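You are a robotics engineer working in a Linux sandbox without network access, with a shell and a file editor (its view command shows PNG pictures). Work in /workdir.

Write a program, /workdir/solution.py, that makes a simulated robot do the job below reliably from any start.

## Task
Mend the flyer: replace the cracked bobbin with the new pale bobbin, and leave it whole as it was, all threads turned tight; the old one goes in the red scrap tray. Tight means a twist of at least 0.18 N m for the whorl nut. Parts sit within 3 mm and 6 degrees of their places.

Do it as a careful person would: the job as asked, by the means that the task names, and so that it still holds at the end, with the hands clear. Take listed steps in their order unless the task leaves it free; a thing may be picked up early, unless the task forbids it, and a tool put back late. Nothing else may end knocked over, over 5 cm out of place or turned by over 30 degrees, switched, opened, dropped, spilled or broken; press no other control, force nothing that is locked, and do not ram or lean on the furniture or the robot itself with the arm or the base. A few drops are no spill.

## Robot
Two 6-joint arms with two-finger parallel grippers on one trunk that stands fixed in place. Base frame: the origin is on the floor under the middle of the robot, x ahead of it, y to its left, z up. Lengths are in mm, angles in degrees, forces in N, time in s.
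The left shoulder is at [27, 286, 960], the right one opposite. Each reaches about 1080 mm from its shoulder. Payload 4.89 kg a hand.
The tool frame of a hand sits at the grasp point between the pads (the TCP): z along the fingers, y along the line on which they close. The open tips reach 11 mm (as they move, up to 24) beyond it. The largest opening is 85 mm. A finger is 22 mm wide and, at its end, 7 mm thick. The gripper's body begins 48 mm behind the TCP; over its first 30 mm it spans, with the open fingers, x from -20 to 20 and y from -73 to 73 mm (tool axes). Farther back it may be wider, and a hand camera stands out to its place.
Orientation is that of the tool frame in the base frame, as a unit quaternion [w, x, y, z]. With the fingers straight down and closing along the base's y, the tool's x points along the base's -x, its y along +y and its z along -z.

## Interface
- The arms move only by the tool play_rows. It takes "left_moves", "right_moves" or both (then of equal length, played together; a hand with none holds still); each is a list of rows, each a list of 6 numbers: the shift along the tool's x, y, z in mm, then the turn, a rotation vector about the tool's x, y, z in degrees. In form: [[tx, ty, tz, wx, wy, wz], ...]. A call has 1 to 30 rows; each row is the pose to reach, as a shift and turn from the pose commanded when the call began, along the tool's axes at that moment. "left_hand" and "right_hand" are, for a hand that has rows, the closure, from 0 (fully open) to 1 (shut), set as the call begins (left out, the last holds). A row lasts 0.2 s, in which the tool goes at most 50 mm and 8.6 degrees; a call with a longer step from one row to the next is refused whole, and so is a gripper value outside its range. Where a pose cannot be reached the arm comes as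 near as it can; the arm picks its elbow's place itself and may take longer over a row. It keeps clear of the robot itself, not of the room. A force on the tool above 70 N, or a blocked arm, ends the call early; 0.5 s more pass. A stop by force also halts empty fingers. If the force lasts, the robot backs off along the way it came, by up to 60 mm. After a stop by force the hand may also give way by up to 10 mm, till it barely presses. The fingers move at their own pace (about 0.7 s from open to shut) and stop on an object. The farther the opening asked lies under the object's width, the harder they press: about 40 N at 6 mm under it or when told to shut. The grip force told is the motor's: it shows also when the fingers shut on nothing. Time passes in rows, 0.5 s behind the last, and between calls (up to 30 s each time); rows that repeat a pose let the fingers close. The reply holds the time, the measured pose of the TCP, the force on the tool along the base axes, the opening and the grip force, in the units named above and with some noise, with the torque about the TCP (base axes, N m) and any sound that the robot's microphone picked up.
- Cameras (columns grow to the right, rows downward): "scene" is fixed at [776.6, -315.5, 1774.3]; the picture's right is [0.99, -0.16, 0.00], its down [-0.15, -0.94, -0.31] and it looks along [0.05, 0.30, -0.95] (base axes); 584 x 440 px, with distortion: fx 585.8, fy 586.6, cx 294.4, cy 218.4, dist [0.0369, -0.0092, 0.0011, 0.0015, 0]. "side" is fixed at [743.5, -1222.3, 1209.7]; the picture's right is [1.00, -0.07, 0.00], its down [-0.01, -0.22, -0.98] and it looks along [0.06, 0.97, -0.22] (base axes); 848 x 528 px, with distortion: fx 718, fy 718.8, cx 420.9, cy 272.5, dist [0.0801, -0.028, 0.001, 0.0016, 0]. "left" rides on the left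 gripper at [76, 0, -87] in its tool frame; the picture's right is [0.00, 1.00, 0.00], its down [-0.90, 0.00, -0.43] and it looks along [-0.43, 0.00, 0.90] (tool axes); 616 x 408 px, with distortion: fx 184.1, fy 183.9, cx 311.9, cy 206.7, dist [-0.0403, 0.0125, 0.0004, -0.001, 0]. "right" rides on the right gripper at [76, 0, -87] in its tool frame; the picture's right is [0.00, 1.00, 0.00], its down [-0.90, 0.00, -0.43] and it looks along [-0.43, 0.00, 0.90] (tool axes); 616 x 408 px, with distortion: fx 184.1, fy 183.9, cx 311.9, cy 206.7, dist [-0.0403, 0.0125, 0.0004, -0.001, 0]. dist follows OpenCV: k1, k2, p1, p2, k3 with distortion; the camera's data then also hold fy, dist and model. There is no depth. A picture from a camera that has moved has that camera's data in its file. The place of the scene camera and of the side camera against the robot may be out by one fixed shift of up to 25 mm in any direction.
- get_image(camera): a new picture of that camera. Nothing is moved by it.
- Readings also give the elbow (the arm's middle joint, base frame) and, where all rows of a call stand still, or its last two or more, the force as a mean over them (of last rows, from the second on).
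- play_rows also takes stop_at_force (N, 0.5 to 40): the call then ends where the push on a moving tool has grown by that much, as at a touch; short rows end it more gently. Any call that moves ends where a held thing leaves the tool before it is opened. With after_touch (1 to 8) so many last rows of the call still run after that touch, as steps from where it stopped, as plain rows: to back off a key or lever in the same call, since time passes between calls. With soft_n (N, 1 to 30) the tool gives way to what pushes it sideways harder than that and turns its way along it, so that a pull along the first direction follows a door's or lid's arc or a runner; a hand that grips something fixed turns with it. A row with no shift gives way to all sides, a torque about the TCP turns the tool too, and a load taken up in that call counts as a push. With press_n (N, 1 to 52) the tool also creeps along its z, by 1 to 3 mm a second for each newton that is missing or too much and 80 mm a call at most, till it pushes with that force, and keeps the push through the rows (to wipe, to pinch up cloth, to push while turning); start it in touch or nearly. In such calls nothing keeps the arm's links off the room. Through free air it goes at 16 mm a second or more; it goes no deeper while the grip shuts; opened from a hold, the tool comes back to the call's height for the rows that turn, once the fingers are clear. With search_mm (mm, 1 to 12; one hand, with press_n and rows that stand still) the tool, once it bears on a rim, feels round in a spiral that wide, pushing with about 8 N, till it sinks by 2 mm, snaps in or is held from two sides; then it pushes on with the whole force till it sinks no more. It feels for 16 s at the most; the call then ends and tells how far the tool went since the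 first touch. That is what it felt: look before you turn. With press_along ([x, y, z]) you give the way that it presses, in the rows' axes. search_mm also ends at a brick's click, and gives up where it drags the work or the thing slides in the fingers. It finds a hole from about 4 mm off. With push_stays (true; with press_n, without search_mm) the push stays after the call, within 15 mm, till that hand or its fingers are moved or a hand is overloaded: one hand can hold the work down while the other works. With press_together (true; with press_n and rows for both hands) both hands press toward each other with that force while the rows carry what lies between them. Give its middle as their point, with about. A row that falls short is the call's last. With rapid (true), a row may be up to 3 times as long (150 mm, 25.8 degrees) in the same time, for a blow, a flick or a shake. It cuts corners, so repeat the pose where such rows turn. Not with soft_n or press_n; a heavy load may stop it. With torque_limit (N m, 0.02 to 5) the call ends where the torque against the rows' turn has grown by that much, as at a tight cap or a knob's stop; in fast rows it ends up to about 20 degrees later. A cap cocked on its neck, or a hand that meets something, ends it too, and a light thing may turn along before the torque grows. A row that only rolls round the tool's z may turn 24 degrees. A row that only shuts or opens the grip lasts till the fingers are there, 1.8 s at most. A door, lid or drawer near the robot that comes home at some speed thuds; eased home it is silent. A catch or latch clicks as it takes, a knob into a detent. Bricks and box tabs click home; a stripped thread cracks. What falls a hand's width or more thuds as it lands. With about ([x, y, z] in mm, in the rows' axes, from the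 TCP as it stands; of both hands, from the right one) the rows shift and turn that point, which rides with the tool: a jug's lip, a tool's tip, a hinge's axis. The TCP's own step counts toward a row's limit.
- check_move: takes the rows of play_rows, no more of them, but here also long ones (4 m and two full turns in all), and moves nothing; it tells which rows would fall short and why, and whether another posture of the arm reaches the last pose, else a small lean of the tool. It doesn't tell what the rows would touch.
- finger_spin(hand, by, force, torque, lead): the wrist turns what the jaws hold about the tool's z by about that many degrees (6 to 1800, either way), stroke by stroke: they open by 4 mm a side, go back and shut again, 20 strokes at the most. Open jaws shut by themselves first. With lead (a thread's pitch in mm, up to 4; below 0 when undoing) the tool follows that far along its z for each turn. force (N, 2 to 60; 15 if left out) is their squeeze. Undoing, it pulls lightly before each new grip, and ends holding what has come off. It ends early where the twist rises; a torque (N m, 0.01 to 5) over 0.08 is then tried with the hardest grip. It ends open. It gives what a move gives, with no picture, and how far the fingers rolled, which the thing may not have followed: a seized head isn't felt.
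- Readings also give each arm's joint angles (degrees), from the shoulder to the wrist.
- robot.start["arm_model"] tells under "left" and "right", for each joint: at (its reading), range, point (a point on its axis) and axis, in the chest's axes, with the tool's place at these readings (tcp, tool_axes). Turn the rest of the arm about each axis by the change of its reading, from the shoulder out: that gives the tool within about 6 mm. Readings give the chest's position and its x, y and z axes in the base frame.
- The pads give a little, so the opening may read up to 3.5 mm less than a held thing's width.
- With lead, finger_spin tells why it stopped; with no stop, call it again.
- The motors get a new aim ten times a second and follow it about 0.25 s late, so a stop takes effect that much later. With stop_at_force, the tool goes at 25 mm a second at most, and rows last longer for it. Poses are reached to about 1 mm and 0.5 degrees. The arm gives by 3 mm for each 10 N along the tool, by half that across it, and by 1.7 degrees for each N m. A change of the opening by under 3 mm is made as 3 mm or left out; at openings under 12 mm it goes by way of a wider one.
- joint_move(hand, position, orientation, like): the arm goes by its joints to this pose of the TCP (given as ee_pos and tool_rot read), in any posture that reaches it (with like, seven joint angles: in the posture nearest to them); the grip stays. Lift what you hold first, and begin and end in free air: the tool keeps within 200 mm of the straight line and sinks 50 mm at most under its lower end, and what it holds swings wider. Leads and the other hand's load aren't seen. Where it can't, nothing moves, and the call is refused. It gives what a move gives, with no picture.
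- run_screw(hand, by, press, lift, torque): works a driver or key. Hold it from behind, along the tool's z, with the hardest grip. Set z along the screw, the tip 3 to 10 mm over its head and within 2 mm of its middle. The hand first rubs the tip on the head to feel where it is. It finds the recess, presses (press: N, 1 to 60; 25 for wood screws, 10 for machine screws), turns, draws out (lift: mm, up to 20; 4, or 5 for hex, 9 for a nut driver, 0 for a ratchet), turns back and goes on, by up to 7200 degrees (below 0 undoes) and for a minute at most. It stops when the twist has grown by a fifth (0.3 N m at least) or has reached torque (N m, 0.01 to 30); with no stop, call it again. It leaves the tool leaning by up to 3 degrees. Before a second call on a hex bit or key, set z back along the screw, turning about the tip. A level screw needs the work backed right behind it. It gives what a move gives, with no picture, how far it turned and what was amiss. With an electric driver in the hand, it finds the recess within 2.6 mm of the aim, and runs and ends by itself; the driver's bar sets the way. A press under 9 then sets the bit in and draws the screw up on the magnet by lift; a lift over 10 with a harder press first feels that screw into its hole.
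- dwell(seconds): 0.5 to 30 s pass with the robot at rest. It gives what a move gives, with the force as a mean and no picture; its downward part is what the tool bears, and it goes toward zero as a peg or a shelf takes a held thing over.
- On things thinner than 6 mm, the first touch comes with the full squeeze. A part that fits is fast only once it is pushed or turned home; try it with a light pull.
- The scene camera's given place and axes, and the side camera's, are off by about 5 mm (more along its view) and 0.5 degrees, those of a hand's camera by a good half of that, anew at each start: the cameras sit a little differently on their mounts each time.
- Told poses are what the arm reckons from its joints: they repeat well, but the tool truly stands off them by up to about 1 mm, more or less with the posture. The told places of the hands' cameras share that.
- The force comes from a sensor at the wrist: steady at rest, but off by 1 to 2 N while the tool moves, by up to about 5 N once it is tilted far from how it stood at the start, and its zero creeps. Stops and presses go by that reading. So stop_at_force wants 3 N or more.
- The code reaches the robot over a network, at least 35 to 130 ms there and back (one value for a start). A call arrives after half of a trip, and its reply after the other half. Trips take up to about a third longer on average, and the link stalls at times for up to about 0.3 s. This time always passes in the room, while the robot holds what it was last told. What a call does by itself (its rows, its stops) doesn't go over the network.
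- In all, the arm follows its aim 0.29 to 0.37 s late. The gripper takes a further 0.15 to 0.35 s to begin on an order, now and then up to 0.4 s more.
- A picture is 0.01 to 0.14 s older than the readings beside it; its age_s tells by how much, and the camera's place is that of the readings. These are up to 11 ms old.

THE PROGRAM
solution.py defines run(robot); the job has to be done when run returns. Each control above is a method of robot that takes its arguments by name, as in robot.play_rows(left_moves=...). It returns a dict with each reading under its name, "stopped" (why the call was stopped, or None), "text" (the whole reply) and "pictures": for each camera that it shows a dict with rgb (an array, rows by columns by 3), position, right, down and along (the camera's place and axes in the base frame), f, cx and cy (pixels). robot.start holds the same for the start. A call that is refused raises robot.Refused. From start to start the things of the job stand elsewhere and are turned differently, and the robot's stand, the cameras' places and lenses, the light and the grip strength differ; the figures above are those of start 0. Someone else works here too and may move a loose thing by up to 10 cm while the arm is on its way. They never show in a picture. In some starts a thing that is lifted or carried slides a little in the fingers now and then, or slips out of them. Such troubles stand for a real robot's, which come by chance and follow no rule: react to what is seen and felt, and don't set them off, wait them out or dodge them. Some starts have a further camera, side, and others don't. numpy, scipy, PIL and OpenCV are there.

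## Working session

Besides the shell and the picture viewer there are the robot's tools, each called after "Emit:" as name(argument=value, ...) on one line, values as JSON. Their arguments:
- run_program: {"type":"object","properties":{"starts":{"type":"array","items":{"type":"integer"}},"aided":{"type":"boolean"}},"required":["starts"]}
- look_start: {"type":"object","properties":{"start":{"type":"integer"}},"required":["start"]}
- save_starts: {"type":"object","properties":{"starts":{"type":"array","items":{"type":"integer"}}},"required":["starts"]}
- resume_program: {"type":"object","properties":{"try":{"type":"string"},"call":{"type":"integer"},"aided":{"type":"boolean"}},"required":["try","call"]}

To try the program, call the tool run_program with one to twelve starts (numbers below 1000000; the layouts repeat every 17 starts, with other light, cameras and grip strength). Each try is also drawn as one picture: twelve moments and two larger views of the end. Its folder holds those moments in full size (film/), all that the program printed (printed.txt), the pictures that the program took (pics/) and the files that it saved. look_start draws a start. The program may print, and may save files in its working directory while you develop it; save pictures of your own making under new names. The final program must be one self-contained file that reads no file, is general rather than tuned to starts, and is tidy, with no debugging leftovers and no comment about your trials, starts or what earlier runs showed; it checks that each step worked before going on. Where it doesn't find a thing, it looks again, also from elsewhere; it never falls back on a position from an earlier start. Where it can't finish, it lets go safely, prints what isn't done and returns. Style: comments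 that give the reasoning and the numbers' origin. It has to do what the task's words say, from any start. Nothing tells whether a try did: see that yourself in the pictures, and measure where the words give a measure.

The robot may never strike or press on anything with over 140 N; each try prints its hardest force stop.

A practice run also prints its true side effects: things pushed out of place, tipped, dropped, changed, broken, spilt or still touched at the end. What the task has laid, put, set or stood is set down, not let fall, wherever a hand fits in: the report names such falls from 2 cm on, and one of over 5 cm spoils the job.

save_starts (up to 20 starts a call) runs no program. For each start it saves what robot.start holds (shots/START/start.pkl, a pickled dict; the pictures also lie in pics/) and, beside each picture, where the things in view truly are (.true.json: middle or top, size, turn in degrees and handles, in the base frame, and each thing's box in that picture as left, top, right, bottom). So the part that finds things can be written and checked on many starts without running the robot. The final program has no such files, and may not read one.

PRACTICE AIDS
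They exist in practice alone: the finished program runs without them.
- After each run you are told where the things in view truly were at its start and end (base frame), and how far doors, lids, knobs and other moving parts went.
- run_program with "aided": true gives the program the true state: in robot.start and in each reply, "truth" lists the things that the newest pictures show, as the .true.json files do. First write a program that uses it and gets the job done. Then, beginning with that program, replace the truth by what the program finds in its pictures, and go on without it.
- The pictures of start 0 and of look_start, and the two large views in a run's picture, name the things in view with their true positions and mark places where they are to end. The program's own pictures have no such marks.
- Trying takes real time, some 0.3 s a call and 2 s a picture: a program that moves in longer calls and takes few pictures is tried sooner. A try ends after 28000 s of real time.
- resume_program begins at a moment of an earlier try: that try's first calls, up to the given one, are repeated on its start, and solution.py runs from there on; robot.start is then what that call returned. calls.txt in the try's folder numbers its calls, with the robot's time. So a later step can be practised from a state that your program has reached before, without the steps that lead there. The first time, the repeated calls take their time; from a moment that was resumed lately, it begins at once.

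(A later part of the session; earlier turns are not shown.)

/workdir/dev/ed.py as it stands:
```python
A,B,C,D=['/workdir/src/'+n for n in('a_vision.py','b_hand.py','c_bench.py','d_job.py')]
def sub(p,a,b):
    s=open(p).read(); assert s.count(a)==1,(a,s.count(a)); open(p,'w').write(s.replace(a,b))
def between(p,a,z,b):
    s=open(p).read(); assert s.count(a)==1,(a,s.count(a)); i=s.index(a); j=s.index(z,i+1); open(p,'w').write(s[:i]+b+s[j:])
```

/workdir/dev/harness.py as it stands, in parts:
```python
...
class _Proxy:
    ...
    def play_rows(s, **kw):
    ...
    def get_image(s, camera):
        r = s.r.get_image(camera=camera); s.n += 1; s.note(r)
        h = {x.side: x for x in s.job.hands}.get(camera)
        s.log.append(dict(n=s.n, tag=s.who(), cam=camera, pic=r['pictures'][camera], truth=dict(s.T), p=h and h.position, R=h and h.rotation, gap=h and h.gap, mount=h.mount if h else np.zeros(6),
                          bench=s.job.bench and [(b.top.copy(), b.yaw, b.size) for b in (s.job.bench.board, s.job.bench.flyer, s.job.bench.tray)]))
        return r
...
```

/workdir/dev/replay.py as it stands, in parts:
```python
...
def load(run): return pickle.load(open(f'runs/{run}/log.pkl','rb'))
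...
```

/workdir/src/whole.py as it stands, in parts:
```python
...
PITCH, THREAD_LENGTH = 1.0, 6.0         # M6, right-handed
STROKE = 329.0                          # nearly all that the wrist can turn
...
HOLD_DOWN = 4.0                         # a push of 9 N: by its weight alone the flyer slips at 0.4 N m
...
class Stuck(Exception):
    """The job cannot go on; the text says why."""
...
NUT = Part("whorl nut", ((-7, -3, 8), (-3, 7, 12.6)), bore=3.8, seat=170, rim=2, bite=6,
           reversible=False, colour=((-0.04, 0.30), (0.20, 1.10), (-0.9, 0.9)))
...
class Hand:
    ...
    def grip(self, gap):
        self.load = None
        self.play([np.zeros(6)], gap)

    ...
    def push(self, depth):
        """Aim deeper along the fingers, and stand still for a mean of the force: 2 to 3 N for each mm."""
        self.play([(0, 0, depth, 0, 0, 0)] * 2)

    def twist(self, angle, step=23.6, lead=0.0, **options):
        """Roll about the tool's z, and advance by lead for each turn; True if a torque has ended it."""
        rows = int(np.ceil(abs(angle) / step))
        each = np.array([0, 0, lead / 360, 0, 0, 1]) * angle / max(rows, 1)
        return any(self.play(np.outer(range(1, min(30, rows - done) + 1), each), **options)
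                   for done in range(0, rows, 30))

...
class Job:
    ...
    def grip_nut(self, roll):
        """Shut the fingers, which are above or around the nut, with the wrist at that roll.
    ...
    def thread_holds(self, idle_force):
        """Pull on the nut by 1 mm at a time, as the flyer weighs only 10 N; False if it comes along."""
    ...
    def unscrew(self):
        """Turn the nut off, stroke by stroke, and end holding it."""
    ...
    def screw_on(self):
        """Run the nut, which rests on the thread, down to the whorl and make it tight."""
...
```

```bash
cd /workdir && python3 - <<'E'
import sys; sys.path[:0]=['dev']
from replay import *
L=load('012_start22')
for e in L[:14]:
    t=e['truth']; 
    print(e['n'],e['tag'],[(k,v.get('centre') or v.get('top'),v.get('turn') or v.get('yaw')) for k,v in t.items() if 'flyer' in k])
print(L[3]['truth'].keys()); print([v for k,v in L[3]['truth'].items() if 'flyer' in k])
E
```

```text
3 scene<wide_views<survey [('spinning flyer', [836.0, 161.0, 836.0], -47.0)]
9 look_from<calibrate<survey [('spinning flyer', [836.0, 161.0, 836.0], -47.0), ('flyer leaflet', [1041.0, 314.0, 873.0], -40.0)]
12 look_around<calibrate<survey [('spinning flyer', [836.0, 161.0, 836.0], -47.0), ('flyer leaflet', [1041.0, 314.0, 873.0], -40.0)]
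14 look_around<calibrate<survey [('spinning flyer', [836.0, 161.0, 836.0], -47.0), ('flyer leaflet', [1041.0, 314.0, 873.0], -40.0)]
16 look_around<calibrate<survey [('spinning flyer', [836.0, 161.0, 836.0], -47.0), ('flyer leaflet', [1041.0, 314.0, 873.0], -40.0)]
18 look_around<calibrate<survey [('spinning flyer', [836.0, 161.0, 836.0], -47.0), ('flyer leaflet', [1041.0, 314.0, 873.0], -40.0)]
21 watch_flyer<pick<fetch [('spinning flyer', [836.0, 161.0, 836.0], -47.0), ('flyer leaflet', [1041.0, 314.0, 873.0], -40.0)]
126 look_around<views_of<locate [('spinning flyer', [844.0, 172.0, 836.0], 150.0), ('flyer leaflet', [1041.0, 314.0, 873.0], -40.0)]
128 look_around<views_of<locate [('spinning flyer', [844.0, 172.0, 836.0], 150.0), ('flyer leaflet', [1041.0, 314.0, 873.0], -40.0)]
130 look_around<views_of<locate [('spinning flyer', [844.0, 172.0, 836.0], 150.0), ('flyer leaflet', [1041.0, 314.0, 873.0], -40.0)]
132 look_around<views_of<locate [('spinning flyer', [844.0, 172.0, 836.0], 150.0), ('flyer leaflet', [1041.0, 314.0, 873.0], -40.0)]
136 watch_part<pick<fetch [('spinning flyer', [844.0, 172.0, 836.0], 150.0), ('flyer leaflet', [1041.0, 314.0, 873.0], -40.0)]
140 pick<fetch<take_off [('spinning flyer', [844.0, 172.0, 836.0], 150.0), ('flyer leaflet', [1041.0, 314.0, 873.0], -40.0)]
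149 watch_part<set_down<take_off [('spinning flyer', [844.0, 172.0, 836.0], 150.0), ('flyer leaflet', [1041.0, 314.0, 873.0], -40.0)]
dict_keys(['spinning flyer', 'pale bobbin', 'nylon spacer', 'grooved whorl', 'whorl nut', 'cracked bobbin', 'red scrap tray', 'blue work board', 'flyer leaflet', 'scrap tray', 'green work board'])
[{'name': 'spinning flyer', 'centre': [836.0, 161.0, 836.0], 'size': [150.0, 123.0, 177.0], 'yaw': -47.0, 'tilt': 0, 'foot_top_z': [748.0, 925.0]}, {'name': 'flyer leaflet', 'centre': [1041.0, 314.0, 873.0], 'size': [420.0, 193.0, 265.0], 'yaw': -40.0, 'tilt': 0, 'foot_top_z': [740.0, 1005.0]}]
```

```bash
cd /workdir && for d in runs/0{08,09,10,11,12}*; do f=$d/out.txt; [ -f $f ] || continue; grep 'twist<unscrew' $f | awk -v d=${d##*/} '{for(i=1;i<=NF;i++) if($i ~ /^M/){m=substr($i,2)+0; if(m<-0.1||m>0.1) print d,$0}}' | cut -c1-200; done | head -30; echo; python3 - <<'E'
import glob,re
for f in sorted(glob.glob('/workdir/runs/01[012]*/out.txt')):
    F=[]
    for l in open(f):
        if 'unscrew' in l and ' F[' in l:
            F.append(float(re.search(r'F\[[^,]*,[^,]*, ([^\]]*)\]',l).group(1)))
    if F: print(f.split('/')[-2],len(F),sorted(F)[:6])
E
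```

```text
010_start19    . 84 t172.4 l <genexpr><twist<unscrew n14 p[577.1, 33.9, 943.2] F[-0.5, 0.5, 0.8] M-0.41 gap26.1/40.9 j164.1 

010_start18 30 [-7.3, -4.7, -4.5, -4.1, -2.8, -2.2]
010_start19 32 [-5.6, -5.5, -5.3, -5.1, -4.7, -4.5]
010_start20 29 [-8.7, -5.7, -5.6, -5.2, -4.9, -3.5]
010_start21 28 [-6.0, -5.2, -3.1, -3.1, -2.8, -2.7]
010_start23 29 [-7.4, -5.4, -5.1, -4.8, -3.4, -2.7]
010_start24 28 [-5.4, -5.4, -5.1, -4.0, -3.5, -3.5]
010_start25 28 [-6.0, -6.0, -5.8, -5.7, -5.5, -2.6]
010_start26 28 [-5.9, -5.7, -5.7, -5.6, -5.4, -2.5]
010_start27 28 [-5.4, -4.9, -4.8, -3.3, -3.2, -2.9]
010_start28 28 [-6.4, -5.5, -5.0, -4.8, -4.4, -3.1]
010_start29 28 [-5.8, -5.7, -5.5, -5.4, -5.1, -3.9]
010_start30 28 [-5.9, -5.8, -5.8, -5.3, -5.2, -5.2]
011_start17 54 [-10.4, -10.3, -8.2, -6.9, -6.7, -6.6]
011_start18 52 [-8.8, -8.1, -6.9, -5.9, -5.6, -5.6]
011_start19 55 [-5.8, -5.7, -5.7, -5.6, -5.6, -5.3]
011_start20 52 [-6.6, -6.5, -6.2, -6.0, -5.6, -5.5]
011_start21 51 [-6.5, -6.2, -5.8, -5.6, -5.3, -5.2]
011_start22 61 [-11.5, -11.3, -9.7, -9.5, -9.4, -9.3]
011_start23 47 [-6.2, -5.9, -5.9, -5.8, -5.8, -5.6]
011_start24 47 [-6.3, -6.2, -6.2, -5.9, -5.9, -5.7]
011_start25 47 [-6.8, -6.7, -6.5, -6.2, -6.1, -5.7]
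011_start26 55 [-11.3, -11.1, -10.6, -10.2, -8.0, -6.7]
011_start27 55 [-10.6, -10.4, -10.3, -10.1, -8.3, -8.2]
011_start28 53 [-9.9, -9.6, -6.1, -6.1, -5.6, -5.4]
012_start17 72 [-5.8, -5.8, -5.1, -4.9, -4.7, -3.5]
012_start18 70 [-5.8, -5.6, -5.1, -4.6, -4.3, -3.3]
012_start22 79 [-6.5, -6.5, -6.1, -5.9, -5.8, -5.5]
012_start23 68 [-5.5, -5.3, -4.9, -3.9, -3.5, -3.4]
012_start24 67 [-5.8, -5.7, -5.3, -3.7, -3.4, -3.1]
012_start25 67 [-6.6, -5.8, -4.3, -4.0, -4.0, -3.7]
012_start26 75 [-6.3, -5.8, -5.8, -5.6, -5.1, -4.7]
012_start27 74 [-6.1, -5.7, -5.5, -5.4, -5.4, -5.2]
```

```bash
cd /workdir && sed -n 26,40p runs/012_start22/calls.txt | cut -c1-200; cat > solution.py <<'E'
def run(robot):
    def show(r):
        t=r.get('truth'); t=t['things'] if isinstance(t,dict) else t
        print(r['left_ee_pos'], r['left_contact_force'], [(x['name'],x['centre'],x['yaw'],x['tilt']) for x in t if x['name'] in('spinning flyer','whorl nut')])
    show(robot.get_image(camera='left'))
    print(robot.dwell(seconds=2)['text'][:900])
E
```

```text
26 52.7 s play_rows
27 53.7 s play_rows
28 56.0 s play_rows
29 57.1 s play_rows
30 59.0 s play_rows
31 60.0 s play_rows
32 61.0 s play_rows
33 64.3 s play_rows
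34 65.3 s play_rows
35 66.4 s play_rows
36 68.8 s play_rows
37 72.3 s play_rows
38 73.1 s play_rows
39 74.4 s play_rows
40 76.3 s play_rows
```

Emit:
resume_program(try="012_start22", call=35, aided=true)

```text
start 22: the program crashed; ended at 66 s after 1 calls; force stops 0; side effects: flyer nut is still touched; picture: runs/013_start22/film.png
truly, at the start (base frame, mm): spinning flyer middle [836.0, 161.0, 836.0], turned -47.0 degrees; pale bobbin middle [628.0, 354.0, 788.0], turned -19.0 degrees; nylon spacer middle [841.0, 165.0, 888.0], turned -47.0 degrees; grooved whorl middle [841.0, 165.0, 902.0], turned -47.0 degrees; whorl nut middle [841.0, 165.0, 918.0], turned -47.0 degrees; cracked bobbin middle [841.0, 165.0, 844.0], turned -47.0 degrees; red scrap tray top [968.0, -13.0, 752.0], turned -136.0 degrees
truly, at the end (base frame, mm): spinning flyer middle [844.0, 171.0, 838.0], turned 150.0 degrees; pale bobbin middle [628.0, 354.0, 788.0], turned -19.0 degrees; nylon spacer middle [841.0, 166.0, 889.0], turned 150.0 degrees; grooved whorl middle [841.0, 166.0, 903.0], turned 150.0 degrees; whorl nut middle [841.0, 166.0, 919.0], turned -96.0 degrees; cracked bobbin middle [841.0, 166.0, 845.0], turned 150.0 degrees; red scrap tray top [968.0, -13.0, 752.0], turned -136.0 degrees; blue work board middle [765.0, 124.0, 744.0], turned -46.0 degrees; flyer leaflet middle [1041.0, 314.0, 873.0], turned -40.0 degrees; scrap tray middle [968.0, -13.0, 763.0], turned -46.0 degrees
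Traceback (most recent call last):
  File "solution.py", line 5, in run
    show(robot.get_image(camera='left'))
    ~~~~^^^^^^^^^^^^^^^^^^^^^^^^^^^^^^^^
  File "solution.py", line 4, in show
    print(r['left_ee_pos'], r['left_contact_force'], [(x['name'],x['centre'],x['yaw'],x['tilt']) for x in t if x['name'] in('spinning flyer','whorl nut')])
          ~^^^^^^^^^^^^^^^
KeyError: 'left_ee_pos'
```

```bash
cd /workdir && grep 'unscrew' runs/011_start17/out.txt | grep -v grip_nut | sed -E 's/<unscrew<pick//; s/ +/ /g' | cut -c1-130 | head -42; echo;  grep 'unscrew' runs/010_start19/out.txt | grep -v grip_nut | sed -E 's/<unscrew<pick//; s/ +/ /g' | cut -c1-130
```

```text
 . 27 t56.0 r push n2 p[767.9, -44.3, 938.0] F[-2.6, 1.2, 7.2] M-0.02 gap25.9/30.2 j164.2 
 . 28 t58.3 r <genexpr><twist<unscrew n8 p[768.5, -44.7, 938.0] F[-1.5, -0.3, 6.6] M-0.03 gap25.9/29.7 j119.1 
 . 29 t59.5 r push n2 p[768.5, -44.7, 938.0] F[0.4, -0.3, -0.6] M-0.03 gap25.9/29.9 j119.1 
 . 30 t60.6 r push<thread_holds<unscrew n2 p[768.5, -44.7, 938.0] F[0.9, -0.4, -0.3] M-0.02 gap25.9/29.6 j119.1 
 . 31 t61.8 r push<thread_holds<unscrew n2 p[768.5, -44.7, 938.0] F[0.6, -0.4, -5.4] M-0.04 gap25.9/29.8 j119.1 
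 . 32 t65.3 r <genexpr><twist<unscrew n13 p[767.1, -44.9, 939.0] F[-4.0, -0.6, -4.1] M-0.01 gap25.9/29.6 j-165.1 
 . 33 t66.5 r push<thread_holds<unscrew n2 p[767.3, -44.9, 939.1] F[-3.6, -0.5, -4.3] M-0.02 gap25.9/29.5 j-165.1 
 . 34 t68.3 r grip n1 p[767.4, -44.7, 938.9] F[0.8, 0.1, -0.6] M0.0 gap41.3/0.2 j-164.9 
 . 38 t75.3 r push<thread_holds<unscrew n2 p[768.7, -43.8, 938.6] F[-1.0, 0.8, 0.3] M-0.02 gap25.1/30.0 j164.5 
 . 39 t76.4 r push<thread_holds<unscrew n2 p[768.7, -43.9, 938.6] F[-0.9, 2.2, -3.5] M-0.02 gap25.1/29.5 j164.5 
 . 40 t80.0 r <genexpr><twist<unscrew n14 p[768.7, -44.3, 940.0] F[2.6, 0.9, -6.2] M-0.02 gap25.1/29.3 j-164.6 
 . 41 t81.1 r push<thread_holds<unscrew n2 p[769.0, -44.0, 939.8] F[1.9, 0.6, -6.6] M0.04 gap25.1/29.8 j-164.6 
 . 42 t83.5 r grip n1 p[769.5, -43.6, 939.9] F[0.7, 0.1, 0.5] M-0.02 gap41.6/0.0 j-164.6 
 . 46 t91.1 r push<thread_holds<unscrew n2 p[768.3, -44.0, 939.9] F[-0.8, 2.4, 0.5] M0.01 gap25.7/29.8 j164.3 
 . 47 t92.2 r push<thread_holds<unscrew n2 p[768.4, -44.1, 940.0] F[-0.2, 2.7, -3.7] M0.0 gap25.7/30.1 j164.3 
 . 48 t95.8 r <genexpr><twist<unscrew n14 p[767.6, -44.7, 941.4] F[-3.8, -0.7, -3.6] M-0.01 gap25.7/30.4 j-164.9 
 . 49 t97.0 r push<thread_holds<unscrew n2 p[767.7, -44.6, 941.4] F[-3.5, -0.7, -3.6] M0.0 gap25.7/30.1 j-165.0 
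 . 50 t98.9 r grip n1 p[767.7, -45.1, 941.2] F[1.0, -0.2, -0.6] M-0.01 gap41.6/0.1 j-164.8 
 . 54 t106.5 r push<thread_holds<unscrew n2 p[768.3, -43.9, 940.7] F[-1.2, 1.7, -0.1] M0.02 gap25.9/30.4 j164.1 
 . 55 t107.6 r push<thread_holds<unscrew n2 p[768.4, -44.0, 940.7] F[-0.1, 1.6, -3.9] M0.03 gap25.9/29.3 j164.2 
 . 56 t111.2 r <genexpr><twist<unscrew n14 p[768.8, -45.4, 942.0] F[-0.8, -0.7, -6.9] M-0.02 gap25.9/30.1 j-164.9 
 . 57 t112.3 r push<thread_holds<unscrew n2 p[768.8, -45.4, 941.9] F[-1.5, -0.5, -6.7] M0.03 gap25.9/29.6 j-164.8 
 . 58 t114.5 r grip n1 p[768.5, -45.6, 941.9] F[0.0, -0.2, 0.2] M-0.01 gap40.8/0.1 j-164.9 
 . 62 t121.9 r push<thread_holds<unscrew n2 p[769.1, -45.0, 942.1] F[2.1, -3.2, -0.1] M0.02 gap26.5/29.3 j164.6 
 . 63 t123.1 r push<thread_holds<unscrew n2 p[768.9, -45.0, 942.2] F[4.9, -1.6, -2.5] M0.04 gap26.5/30.2 j164.5 
 . 64 t124.2 r push<thread_holds<unscrew n2 p[768.6, -44.6, 942.3] F[1.0, -2.6, -8.2] M0.0 gap26.5/29.6 j164.6 
 . 65 t127.8 r <genexpr><twist<unscrew n14 p[769.3, -44.4, 943.0] F[1.7, -0.4, -10.3] M0.01 gap26.5/30.0 j-164.8 
 . 66 t128.9 r push<thread_holds<unscrew n2 p[768.9, -44.6, 943.1] F[1.9, -0.2, -10.4] M0.02 gap26.5/29.8 j-164.7 
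 . 67 t131.7 r grip n1 p[769.3, -43.4, 942.4] F[0.6, -0.8, -0.5] M0.01 gap41.3/0.1 j-164.6 
 . 71 t138.9 r push<thread_holds<unscrew n2 p[768.7, -42.9, 942.7] F[-0.1, 2.2, 0.5] M0.02 gap26.5/29.8 j164.6 
 . 72 t140.0 r push<thread_holds<unscrew n2 p[768.6, -43.7, 942.7] F[2.4, 2.0, -3.1] M0.04 gap26.5/30.1 j164.5 
 . 73 t143.6 r <genexpr><twist<unscrew n14 p[769.3, -43.9, 943.5] F[1.8, 0.7, -6.0] M-0.03 gap26.5/30.2 j-164.6 
 . 74 t144.7 r push<thread_holds<unscrew n2 p[769.1, -44.1, 943.6] F[2.2, 1.0, -6.1] M-0.01 gap26.5/29.8 j-164.6 
 . 75 t146.9 r grip n1 p[769.3, -43.7, 943.5] F[0.6, -0.3, -0.4] M0.01 gap41.6/0.1 j-164.5 
 . 79 t154.1 r push<thread_holds<unscrew n2 p[768.2, -43.8, 943.8] F[0.1, 0.6, 1.1] M0.0 gap26.5/29.8 j164.4 
 . 80 t155.2 r push<thread_holds<unscrew n2 p[768.2, -44.0, 943.9] F[-0.1, 1.8, -3.3] M-0.02 gap26.5/29.6 j164.4 
 . 81 t158.8 r <genexpr><twist<unscrew n14 p[767.9, -44.1, 944.8] F[-0.6, 0.1, -6.4] M-0.03 gap26.5/30.0 j-164.5 
 . 82 t159.9 r push<thread_holds<unscrew n2 p[767.9, -44.1, 944.8] F[-0.4, 0.0, -6.5] M0.03 gap26.5/29.7 j-164.5 
 . 83 t162.1 r grip n1 p[767.9, -44.1, 944.9] F[0.0, 0.0, -0.6] M0.0 gap41.6/0.0 j-164.5 
 . 87 t169.6 r push<thread_holds<unscrew n2 p[768.1, -44.2, 943.3] F[-0.5, 1.3, -0.6] M0.0 gap26.5/29.8 j164.2 
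 . 88 t170.8 r push<thread_holds<unscrew n2 p[768.1, -44.5, 943.4] F[-0.5, 1.8, -4.1] M-0.02 gap26.5/29.9 j164.2 
 . 89 t174.3 r <genexpr><twist<unscrew n14 p[768.7, -44.6, 945.9] F[0.7, -0.7, -1.2] M0.0 gap26.5/29.6 j-164.7 

 . 27 t51.5 l <genexpr><twist<unscrew n14 p[577.4, 34.1, 937.7] F[-0.6, 3.3, 1.3] M-0.03 gap26.5/40.9 j164.7 
 . 28 t52.6 l thread_holds n2 p[577.4, 33.6, 937.9] F[0.2, 2.4, -4.5] M0.02 gap26.5/41.1 j164.6 
 . 29 t54.5 l grip n1 p[577.5, 34.1, 937.7] F[0.2, 0.0, 0.5] M0.0 gap41.3/0.1 j164.5 
 . 33 t63.9 l <genexpr><twist<unscrew n14 p[577.4, 34.0, 939.2] F[0.8, -0.7, 0.2] M-0.03 gap25.7/40.9 j164.5 
 . 34 t65.0 l thread_holds n2 p[577.4, 34.0, 939.2] F[0.7, -0.3, -5.5] M0.0 gap25.7/41.0 j164.5 
 . 35 t66.9 l grip n1 p[577.4, 34.0, 939.3] F[0.7, 0.0, -0.3] M0.0 gap41.7/0.1 j164.5 
 . 39 t76.8 l <genexpr><twist<unscrew n14 p[577.2, 34.3, 940.3] F[2.7, -0.2, 1.2] M-0.05 gap25.4/40.4 j164.7 
 . 40 t77.9 l thread_holds n2 p[577.3, 34.3, 940.3] F[0.5, -0.7, -4.7] M0.02 gap25.4/40.1 j164.6 
 . 41 t79.8 l grip n1 p[577.3, 34.3, 940.3] F[-0.1, -0.5, 1.3] M-0.01 gap41.3/0.0 j164.6 
 . 45 t89.0 l <genexpr><twist<unscrew n14 p[577.4, 33.8, 940.5] F[0.4, -0.2, 0.3] M-0.02 gap25.7/41.0 j164.5 
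 . 46 t90.1 l thread_holds n2 p[577.4, 33.8, 940.6] F[-0.5, -0.2, -5.3] M0.03 gap25.7/40.4 j164.5 
 . 47 t91.8 l grip n1 p[577.4, 33.8, 940.6] F[0.0, -0.2, 0.4] M0.0 gap41.7/0.0 j164.5 
 . 51 t101.2 l <genexpr><twist<unscrew n14 p[577.2, 34.0, 942.1] F[0.3, -0.5, 0.5] M-0.04 gap25.7/41.0 j164.7 
 . 52 t102.3 l thread_holds n2 p[577.2, 34.0, 942.1] F[1.0, -0.5, -5.6] M0.03 gap25.7/40.5 j164.7 
 . 53 t104.0 l grip n1 p[577.3, 34.0, 942.2] F[0.4, -0.3, 0.3] M0.0 gap41.7/0.0 j164.7 
 . 57 t113.4 l <genexpr><twist<unscrew n14 p[577.3, 34.1, 943.4] F[3.0, -0.4, 0.1] M-0.03 gap25.7/41.2 j164.7 
 . 58 t114.5 l thread_holds n2 p[576.5, 34.1, 943.6] F[2.0, 0.5, -5.1] M0.01 gap25.7/40.7 j164.6 
 . 59 t116.6 l grip n1 p[577.1, 34.0, 943.3] F[0.0, 0.4, -0.1] M0.0 gap41.7/0.0 j164.5 
 . 63 t126.0 l <genexpr><twist<unscrew n14 p[577.5, 33.7, 943.9] F[0.7, 0.1, 0.7] M-0.02 gap25.7/40.7 j164.6 
 . 64 t127.0 l thread_holds n2 p[577.1, 34.1, 945.8] F[0.2, -0.1, -0.5] M-0.02 gap25.7/40.7 j164.5 
 . 65 t128.1 l thread_holds n2 p[577.2, 34.1, 947.5] F[0.0, -0.4, -0.2] M-0.02 gap25.7/40.8 j164.5 
[23-65 t128.1] unscrew[] -> None 
 . 84 t172.4 l <genexpr><twist<unscrew n14 p[577.1, 33.9, 943.2] F[-0.5, 0.5, 0.8] M-0.41 gap26.1/40.9 j164.1 
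 . 85 t173.5 l thread_holds n2 p[577.3, 33.6, 945.5] F[-0.2, 0.5, 0.1] M-0.02 gap26.1/40.7 j164.6 
 . 86 t174.6 l thread_holds n2 p[577.3, 33.7, 947.3] F[-0.2, 0.1, 0.1] M-0.04 gap26.1/40.4 j164.6 
[80-86 t174.6] unscrew[] -> None 
```

```bash
cd /workdir && grep 'unscrew' runs/011_start22/out.txt | grep -v grip_nut | sed -E 's/<unscrew<pick//; s/ +/ /g' | cut -c1-130 | head -32;  sed -n '/^   . 66 /,/^   . 88 /p' runs/010_start19/out.txt | sed -E 's/ +/ /g' | cut -c1-170
```

```text
 . 27 t55.2 l push n2 p[840.2, 164.9, 938.0] F[0.4, 2.8, 7.0] M-0.01 gap26.4/38.1 j-164.0 
 . 28 t57.4 l <genexpr><twist<unscrew n8 p[840.3, 164.8, 936.9] F[-1.3, 1.1, 5.6] M-0.03 gap25.2/37.6 j-119.4 
 . 29 t59.3 l push n2 p[840.3, 164.8, 936.9] F[-1.1, -0.3, 0.2] M-0.03 gap25.2/37.6 j-119.4 
 . 30 t61.2 l push<thread_holds<unscrew n2 p[840.3, 164.8, 936.9] F[-1.2, -0.4, -2.4] M-0.03 gap25.2/38.0 j-119.3 
 . 31 t62.2 l push<thread_holds<unscrew n2 p[840.7, 165.1, 938.4] F[-0.8, -0.3, -4.8] M-0.01 gap25.2/37.6 j-119.3 
 . 32 t65.5 l <genexpr><twist<unscrew n13 p[840.7, 164.5, 939.3] F[-0.2, -0.5, -11.5] M0.0 gap25.2/37.8 j165.0 
 . 33 t66.5 l push<thread_holds<unscrew n2 p[840.8, 164.4, 939.4] F[-0.5, -0.7, -11.3] M-0.03 gap25.2/37.4 j164.9 
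 . 34 t69.0 l grip n1 p[841.1, 164.4, 937.4] F[0.0, -0.5, -0.2] M-0.02 gap41.2/0.1 j164.9 
 . 38 t75.8 l push<thread_holds<unscrew n2 p[840.3, 164.6, 938.7] F[-0.3, -1.7, -0.1] M0.01 gap26.0/37.9 j-164.2 
 . 39 t76.8 l push<thread_holds<unscrew n2 p[840.3, 164.6, 938.7] F[0.3, -0.9, -3.1] M0.02 gap26.0/37.9 j-164.2 
 . 40 t80.3 l <genexpr><twist<unscrew n14 p[839.3, 164.7, 939.8] F[-3.5, 0.9, -3.9] M-0.02 gap25.6/37.7 j164.9 
 . 41 t81.3 l push<thread_holds<unscrew n2 p[839.4, 164.7, 939.7] F[-3.4, 0.8, -4.0] M0.01 gap25.6/37.6 j165.0 
 . 42 t83.0 l grip n1 p[839.2, 164.7, 939.7] F[0.5, 0.2, -0.7] M-0.01 gap41.6/0.0 j165.1 
 . 46 t90.1 l push<thread_holds<unscrew n2 p[840.3, 164.5, 939.2] F[-0.1, -2.8, -0.1] M0.03 gap26.0/37.6 j-164.3 
 . 47 t91.2 l push<thread_holds<unscrew n2 p[840.3, 164.6, 939.2] F[0.4, -2.1, -5.2] M0.05 gap26.0/37.6 j-164.3 
 . 48 t95.4 l <genexpr><twist<unscrew n14 p[841.2, 165.5, 940.9] F[2.5, 1.0, -4.3] M-0.04 gap25.6/38.0 j164.8 
 . 49 t96.4 l push<thread_holds<unscrew n2 p[841.4, 165.5, 940.8] F[2.5, 0.7, -4.2] M0.02 gap25.6/38.1 j164.8 
 . 50 t97.9 l grip n1 p[841.6, 165.4, 941.8] F[-0.2, -0.2, -0.8] M-0.01 gap41.6/0.1 j164.9 
 . 54 t104.7 l push<thread_holds<unscrew n2 p[840.0, 166.5, 940.5] F[-1.0, 1.6, -0.2] M0.03 gap26.0/37.4 j-164.6 
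 . 55 t105.7 l push<thread_holds<unscrew n2 p[840.1, 166.1, 940.6] F[1.0, 2.7, -1.8] M0.03 gap26.0/37.6 j-164.5 
 . 56 t106.7 l push<thread_holds<unscrew n2 p[840.1, 166.2, 940.6] F[-0.9, 0.2, -8.5] M0.03 gap26.0/37.3 j-164.6 
 . 57 t110.6 l <genexpr><twist<unscrew n14 p[840.3, 165.2, 941.9] F[-0.1, -0.9, -9.5] M-0.02 gap25.6/38.1 j164.7 
 . 58 t111.6 l push<thread_holds<unscrew n2 p[840.1, 165.3, 941.9] F[0.0, -1.1, -9.3] M0.01 gap25.6/37.7 j164.6 
 . 59 t113.7 l grip n1 p[840.3, 165.0, 941.8] F[-0.2, -0.2, -1.0] M-0.01 gap41.6/0.0 j164.6 
 . 63 t121.0 l push<thread_holds<unscrew n2 p[840.1, 164.7, 941.7] F[0.7, -3.5, -0.4] M0.03 gap26.0/37.8 j-164.0 
 . 64 t122.1 l push<thread_holds<unscrew n2 p[839.8, 164.9, 941.8] F[1.5, -2.6, -2.2] M0.03 gap26.0/38.2 j-164.0 
 . 65 t123.1 l push<thread_holds<unscrew n2 p[839.8, 164.9, 941.8] F[-0.8, -1.7, -8.4] M0.01 gap26.0/37.4 j-164.0 
 . 66 t127.0 l <genexpr><twist<unscrew n14 p[840.3, 164.6, 943.2] F[0.3, -1.3, -9.4] M-0.01 gap25.6/37.9 j164.7 
 . 67 t128.0 l push<thread_holds<unscrew n2 p[840.4, 164.9, 943.3] F[-0.3, -1.6, -9.7] M0.0 gap25.6/37.9 j164.8 
 . 68 t130.1 l grip n1 p[840.6, 164.5, 943.1] F[-0.8, -1.0, -0.4] M0.0 gap41.6/0.0 j164.8 
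 . 72 t136.8 l push<thread_holds<unscrew n2 p[840.1, 163.6, 942.3] F[0.2, -3.9, -0.5] M0.02 gap26.0/37.8 j-164.3 
 . 73 t137.9 l push<thread_holds<unscrew n2 p[840.1, 163.7, 942.3] F[-0.5, -3.5, -4.4] M0.03 gap26.0/37.8 j-164.3 
 . 66 t129.2 l move<feel<lift_off n2 p[577.2, 33.9, 957.8] F[0.3, 0.5, 0.5] M-0.02 gap22.2/1.7 j164.5 
Setback: the whorl nut is not in the fingers.
 . 67 t129.9 l move<travel<look_around n1 p[577.0, 34.1, 962.9] F[0.2, 0.1, 0.1] M-0.04 gap0.0/21.6 j164.5 stopped in row 1 (left hand): the held thing left the tool; 
STOP stopped in row 1 (left hand): the held thing left the tool; the commanded pose is now the measured one
Setback: the left arm was stopped: stopped in row 1 (left hand): the held thing left the tool; the commanded pose is now the measured one.
 . 68 t130.8 l move<travel<look_around n1 p[577.0, 34.0, 985.2] F[0.1, 0.3, 0.0] M-0.01 gap0.0/20.9 j164.5 
 . 69 t132.2 l move<travel<look_around n4 p[577.0, 34.0, 985.3] F[0.3, 0.6, -0.3] M-0.03 gap85.0/0.1 j135.0 
 . 71 t133.8 l <genexpr><twist<look_around n4 p[577.0, 34.0, 985.3] F[1.1, -0.3, 0.6] M-0.02 gap85.0/0.0 j44.8 
 . 73 t135.4 l <genexpr><twist<look_around n4 p[577.0, 34.0, 985.4] F[0.3, -0.2, 0.1] M0.0 gap85.0/0.0 j-45.3 
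 . 75 t137.0 l <genexpr><twist<look_around n4 p[577.0, 34.0, 985.4] F[0.2, -0.1, 0.7] M-0.02 gap85.0/0.0 j-135.0 
[76-76 t137.0] track[Box([576.9 33.8 776.1],88.2)] -> True 
[67-76 t137.0] search_near[whorl nut,[577. 34.1 962.9]] -> Pose([576.8 33.9 923.4],[0. 0. 1.]) truth [577.0, 34.0, 924.0] 0
[67-76 t137.0] locate[whorl nut] -> None truth [577.0, 34.0, 924.0] 0
[76-76 t137.0] free_spot[whorl nut,[left]] -> [506.71 205.98 748.1 ] truth [577.0, 34.0, 924.0] 0
[76-76 t137.0] plan[whorl nut,[Pose([506.7 206. 765.1],[0. 0. 1.])],[left],60] -> [left,Pose([ 0. 0. 19.6],[ 0. 0. -1.]),Pose([506.7 206. 765.1],[0. 0. 1.])] truth [577.0
 . 77 t160.1 l move<travel<pick n18 p[577.4, 34.0, 985.0] F[0.1, 0.4, 0.6] M-0.01 gap41.3/0.0 j10.0 
[78-78 t160.1] track[Box([576.8 33.6 776.1],88.2)] -> True 
 . 79 t161.2 l move<pick<fetch n1 p[576.8, 33.8, 987.8] F[0.8, 0.1, -0.2] M-0.03 gap41.3/0.0 j9.9 
 . 80 t164.3 l move<feel<pick n12 p[576.3, 33.4, 942.9] F[0.4, 0.0, 0.8] M-0.01 gap41.3/0.0 j10.0 
 . 81 t166.6 l <genexpr><twist<grip_nut n8 p[576.3, 33.1, 942.9] F[0.2, 0.5, 0.3] M-0.01 gap41.3/0.0 j-165.0 
 . 82 t167.4 l move<feel<grip_nut n1 p[576.3, 33.2, 943.0] F[0.4, 0.8, 0.5] M-0.01 gap41.3/0.1 j-164.4 
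 . 83 t168.9 l grip<grip_nut<unscrew n1 p[577.2, 34.0, 943.3] F[0.3, -0.5, 0.3] M-0.01 gap25.7/41.3 j-164.5 
 . 84 t172.4 l <genexpr><twist<unscrew n14 p[577.1, 33.9, 943.2] F[-0.5, 0.5, 0.8] M-0.41 gap26.1/40.9 j164.1 
 . 85 t173.5 l thread_holds<unscrew<pick n2 p[577.3, 33.6, 945.5] F[-0.2, 0.5, 0.1] M-0.02 gap26.1/40.7 j164.6 
 . 86 t174.6 l thread_holds<unscrew<pick n2 p[577.3, 33.7, 947.3] F[-0.2, 0.1, 0.1] M-0.04 gap26.1/40.4 j164.6 
[80-86 t174.6] unscrew[] -> None 
[76-86 t174.6] pick[left,whorl nut,Pose([ 0. 0. 19.6],[ 0. 0. -1.])] -> True truth [577.0, 34.0, 928.0] 0 held Pose([-0.4 0.5 19.9],[ 0. 0. -1.]) at [576.7 33.6 927.4]
 . 87 t175.7 l move<feel<lift_off n2 p[577.3, 33.8, 957.5] F[0.7, 0.3, -0.1] M-0.03 gap26.1/40.6 j164.6 
 . 88 t176.7 l move<travel<set_down n1 p[576.3, 33.7, 985.5] F[0.1, 0.6, -0.5] M-0.03 gap26.1/40.7 j164.6 
```

```bash
cd /workdir && cat > solution.py <<'E'
def run(robot):
    def show(r): print(r['clock'], r['left_ee_pos'], r['left_tool_rot'], r['left_contact_force'], r['left_moment'], r['left_finger_gap'], r['stopped'])
    def tr():
        t=robot.get_image(camera='scene').get('truth'); t=t['things'] if isinstance(t,dict) else t
        print([(x['name'],x['centre'],x['yaw'],x['tilt'],x['foot_top_z']) for x in t if x['name'] in('spinning flyer','whorl nut')])
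    show(robot.start); tr()
    show(robot.dwell(seconds=2))
    for d in (-2,-2,-2,2,2,2,1,1,1,1,1,1,1):
        show(robot.play_rows(left_moves=[[0,0,d,0,0,0]]*2))
        if d==-2: tr()
    tr()
E
```

```text
(no output)
```

Emit:
resume_program(try="012_start22", call=35, aided=true)

```text
start 22: the program ran to its end; ended at 84 s after 19 calls; force stops 0; side effects: flyer nut is still touched; picture: runs/014_start22/film.png
truly, at the start (base frame, mm): spinning flyer middle [836.0, 161.0, 836.0], turned -47.0 degrees; pale bobbin middle [628.0, 354.0, 788.0], turned -19.0 degrees; nylon spacer middle [841.0, 165.0, 888.0], turned -47.0 degrees; grooved whorl middle [841.0, 165.0, 902.0], turned -47.0 degrees; whorl nut middle [841.0, 165.0, 918.0], turned -47.0 degrees; cracked bobbin middle [841.0, 165.0, 844.0], turned -47.0 degrees; red scrap tray top [968.0, -13.0, 752.0], turned -136.0 degrees
truly, at the end (base frame, mm): spinning flyer middle [844.0, 171.0, 836.0], turned 150.0 degrees; pale bobbin middle [628.0, 354.0, 788.0], turned -19.0 degrees; nylon spacer middle [841.0, 165.0, 888.0], turned 150.0 degrees; grooved whorl middle [841.0, 165.0, 902.0], turned 150.0 degrees; whorl nut middle [841.0, 165.0, 918.0], turned -96.0 degrees; cracked bobbin middle [841.0, 165.0, 844.0], turned 150.0 degrees; red scrap tray top [968.0, -13.0, 752.0], turned -136.0 degrees; blue work board middle [765.0, 124.0, 744.0], turned -46.0 degrees; flyer leaflet middle [1041.0, 314.0, 873.0], turned -40.0 degrees; scrap tray middle [968.0, -13.0, 763.0], turned -46.0 degrees
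66.4 [840.3, 165.7, 938.1] [0.001, 0.978, -0.208, 0.001] [-0.8, -0.1, -5.4] [0.01, -0.1, -0.01] 25.2 None
[('spinning flyer', [844.0, 171.0, 838.0], 150.0, 0, [749.0, 926.0]), ('whorl nut', [841.0, 166.0, 919.0], -96.0, 0, [912.0, 926.0])]
69.0 [840.3, 165.7, 938.1] [0.001, 0.978, -0.208, 0.001] [-0.7, -0.3, -5.3] [0.02, -0.1, 0.0] 25.2 None
70.0 [840.1, 165.3, 939.9] [0.001, 0.978, -0.208, 0.001] [0.2, -0.2, -11.2] [0.02, 0.03, 0.0] 25.2 None
[('spinning flyer', [844.0, 171.0, 839.0], 150.0, 0, [751.0, 928.0]), ('whorl nut', [840.0, 165.0, 921.0], -96.0, 0, [914.0, 928.0])]
71.1 [840.3, 165.5, 941.5] [0.001, 0.978, -0.208, 0.001] [0.2, 0.2, -11.0] [-0.03, 0.03, -0.01] 25.2 None
[('spinning flyer', [844.0, 171.0, 841.0], 150.0, 0, [752.0, 929.0]), ('whorl nut', [841.0, 165.0, 923.0], -96.0, 0, [916.0, 930.0])]
73.0 [840.0, 165.8, 945.1] [0.001, 0.978, -0.208, 0.001] [-0.9, -0.6, -10.7] [0.09, -0.1, -0.01] 25.2 None
[('spinning flyer', [844.0, 171.0, 844.0], 150.0, 0, [756.0, 933.0]), ('whorl nut', [840.0, 166.0, 926.0], -96.0, 0, [919.0, 933.0])]
74.1 [840.1, 165.8, 943.5] [0.001, 0.978, -0.208, 0.001] [-0.9, -0.5, -10.6] [0.08, -0.12, 0.0] 25.2 None
75.2 [840.1, 165.4, 941.4] [0.001, 0.978, -0.208, 0.001] [-0.3, -0.5, -10.5] [0.09, -0.05, 0.02] 25.2 None
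76.2 [840.2, 165.5, 938.5] [0.001, 0.978, -0.208, 0.001] [-0.4, -0.1, -10.4] [0.02, -0.04, 0.0] 25.2 None
77.2 [840.2, 165.5, 938.6] [0.001, 0.978, -0.208, 0.001] [-0.4, 0.1, -10.3] [0.0, -0.03, 0.01] 25.2 None
78.3 [840.5, 165.6, 937.1] [0.001, 0.978, -0.208, 0.001] [0.3, -0.5, -10.4] [0.08, 0.07, 0.04] 25.2 None
79.3 [840.3, 165.6, 937.1] [0.001, 0.978, -0.207, 0.001] [1.9, -0.5, -6.9] [0.03, 0.09, 0.0] 25.2 None
80.4 [840.3, 165.4, 937.0] [0.001, 0.978, -0.208, 0.001] [3.2, 0.0, -4.7] [0.07, 0.11, -0.01] 25.2 None
81.4 [840.3, 165.3, 937.0] [0.0, 0.978, -0.208, 0.001] [3.1, 0.3, -4.5] [0.06, 0.08, -0.02] 25.2 None
82.4 [840.3, 165.4, 937.0] [0.0, 0.978, -0.208, 0.001] [2.3, -2.1, -2.6] [0.07, 0.04, -0.01] 25.2 None
83.5 [840.3, 165.4, 937.0] [0.0, 0.978, -0.208, 0.002] [2.5, -2.1, 3.0] [0.03, 0.08, -0.01] 25.2 None
[('spinning flyer', [844.0, 171.0, 836.0], 150.0, 0, [748.0, 925.0]), ('whorl nut', [841.0, 165.0, 918.0], -96.0, 0, [911.0, 925.0])]
```

```bash
cd /workdir && python3 - <<'E'
import sys; sys.path[:0]=['dev']
from ed import *
between(D,'    def unscrew(self):','    def screw_on(self):','''    def unscrew(self):
        """Turn the nut off, stroke by stroke, and end holding it."""
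        hand, stack = self.main, self.bench.stack
        for stroke in range(12):
            idle_force, _ = self.grip_nut(STROKE / 2)
            if stack[NUT] < NUT.seat + THREAD_LENGTH - 2:
                hand.push(HOLD_DOWN)
                hand.twist(-STROKE, lead=PITCH)
                hand.push(-HOLD_DOWN)
            elif stroke:    # one that has dropped back onto the thread's end may be free as it is
                # At that end it can jam and take the flyer along. Go slowly: a stop comes 0.3 s late.
                hand.twist(-STROKE, 9, PITCH, torque_limit=0.15)
            if not self.thread_holds(idle_force):
                return
            hand.grip(NUT.opening)
            stack[NUT] = min(stack[NUT] + PITCH * STROKE / 360, NUT.seat + THREAD_LENGTH)
        raise Stuck("the whorl nut does not come off")

''')
E
for s in 17 22 24 25; do echo == $s; grep -n 'NOTE.*short\|^STOP' runs/012_start$s/out.txt | grep -v 'left the tool' | head -4 | cut -c1-420; done
python3 - <<'E'
import pickle,glob
s=pickle.load(open('/workdir/shots/0/start.pkl','rb'))
import pprint; pprint.pprint(s['arm_model'],width=200,compact=True)
E
```

```text
== 17
176:STOP stopped in row 6 (left hand): the arm was blocked (forearm on something outside); the commanded pose is now the measured one
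184:STOP stopped in row 7 (left hand): the arm was blocked (forearm on something outside); the commanded pose is now the measured one
192:STOP stopped in row 6 (left hand): the arm was blocked (forearm on something outside); the commanded pose is now the measured one
200:STOP stopped in row 7 (left hand): the arm was blocked (forearm on something outside); the commanded pose is now the measured one
== 22
418:NOTE 395 move<travel<look_around left hand out of reach, approached as far as the arm can: row 12 (row 12: joint 3 at its end (1 is at the shoulder); short by 4.0 mm and 5.0 degrees)
422:NOTE 397 move<let_go<free_hands left hand out of reach, approached as far as the arm can: row 1 (row 1: joint 3 at its end (1 is at the shoulder); short by 8.0 mm and 0.0 degrees)
426:NOTE 399 move<let_go<free_hands left hand out of reach, approached as far as the arm can: row 1 (row 1: joint 3 at its end (1 is at the shoulder); short by 8.0 mm and 0.0 degrees)
430:NOTE 401 move<let_go<free_hands left hand out of reach, approached as far as the arm can: row 2 (row 2: joint 3 at its end (1 is at the shoulder); short by 12.0 mm and 0.0 degrees)
== 24
290:NOTE 318 move<travel<look_around right hand out of reach, approached as far as the arm can: row 13 (row 13: joint 3 at its end (1 is at the shoulder); short by 3.0 mm and 3.0 degrees)
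302:NOTE 329 move<travel<pick right hand out of reach, approached as far as the arm can: row 2 (row 2: joint 3 at its end (1 is at the shoulder); short by 10.0 mm and 0.0 degrees)
306:NOTE 331 move<let_go<free_hands right hand out of reach, approached as far as the arm can: row 2 (row 2: joint 3 at its end (1 is at the shoulder); short by 12.0 mm and 0.0 degrees)
310:NOTE 333 move<let_go<free_hands right hand out of reach, approached as far as the arm can: row 2 (row 2: joint 3 at its end (1 is at the shoulder); short by 12.0 mm and 0.0 degrees)
== 25
350:NOTE 325 move<let_go<set_down left hand out of reach, approached as far as the arm can: row 4 (row 4: the arm would meet the robot's body; short by 7.0 mm and 0.0 degrees)
554:NOTE 522 <genexpr><twist<look_around right hand out of reach, approached as far as the arm can: row 2 (row 2: the arm would meet the other arm; short by 0.0 mm and 23.0 degrees)
560:NOTE 524 move<travel<pick right hand out of reach, approached as far as the arm can: row 1 (row 1: the arm would meet the other arm; short by 38.0 mm and 0.0 degrees)
564:NOTE 526 move<let_go<free_hands right hand out of reach, approached as far as the arm can: row 1 (row 1: the arm would meet the other arm; short by 14.0 mm and 0.0 degrees)
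{'left': {'at': [13.86, 4.23, 0.01, 84.31, 88.42, 90.03, 13.74],
          'axis': [[0.0, 0.0, -1.0], [0.2395, 0.9709, 0.0], [0.0, 0.0, 0.0], [0.2395, 0.9709, 0.0], [-0.2395, -0.9709, 0.0], [0.9709, -0.2395, -0.002], [0.0019, -0.0009, 1.0]],
          'point': [[60.0, 420.0, 0.0], [26.9, 286.0, 0.0], [26.9, 286.0, 0.0], [88.8, 405.7, 423.8], [469.2, 311.8, 433.8], [438.8, 188.5, 433.8], [535.7, 164.7, 333.6]],
          'range': [[-170.0, 170.0], [-95.0, 112.0], [0.0, 0.0], [2.0, 164.0], [-66.0, 273.0], [-170.0, 170.0], [-175.0, 175.0]],
          'slides': [False, False, False, False, False, False, False],
          'tcp': [535.5, 164.8, 191.6],
          'tool_axes': [[-1.0, 0.0021, 0.0019], [0.0021, 1.0, 0.0009], [-0.0019, 0.0009, -1.0]]},
 'right': {'at': [0.33, -3.62, 0.0, 101.08, 97.42, 89.99, 0.34],
           'axis': [[0.0, 0.0, 1.0], [-0.0058, 1.0, 0.0], [0.0, 0.0, 0.0], [-0.0058, 1.0, 0.0], [0.0058, -1.0, 0.0], [-1.0, -0.0058, 0.0008], [-0.0008, 0.0002, -1.0]],
           'point': [[60.0, -420.0, 0.0], [59.2, -282.0, 0.0], [59.2, -282.0, 0.0], [33.1, -413.2, 424.2], [421.8, -410.9, 373.2], [421.1, -283.9, 373.2], [521.0, -283.3, 273.1]],
           'range': [[-170.0, 170.0], [-95.0, 112.0], [0.0, 0.0], [2.0, 164.0], [-66.0, 273.0], [-170.0, 170.0], [-175.0, 175.0]],
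           'slides': [False, False, False, False, False, False, False],
           'tcp': [520.9, -283.3, 131.1],
           'tool_axes': [[-1.0, 0.0001, 0.0008], [0.0001, 1.0, 0.0002], [-0.0008, 0.0002, -1.0]]}}
```

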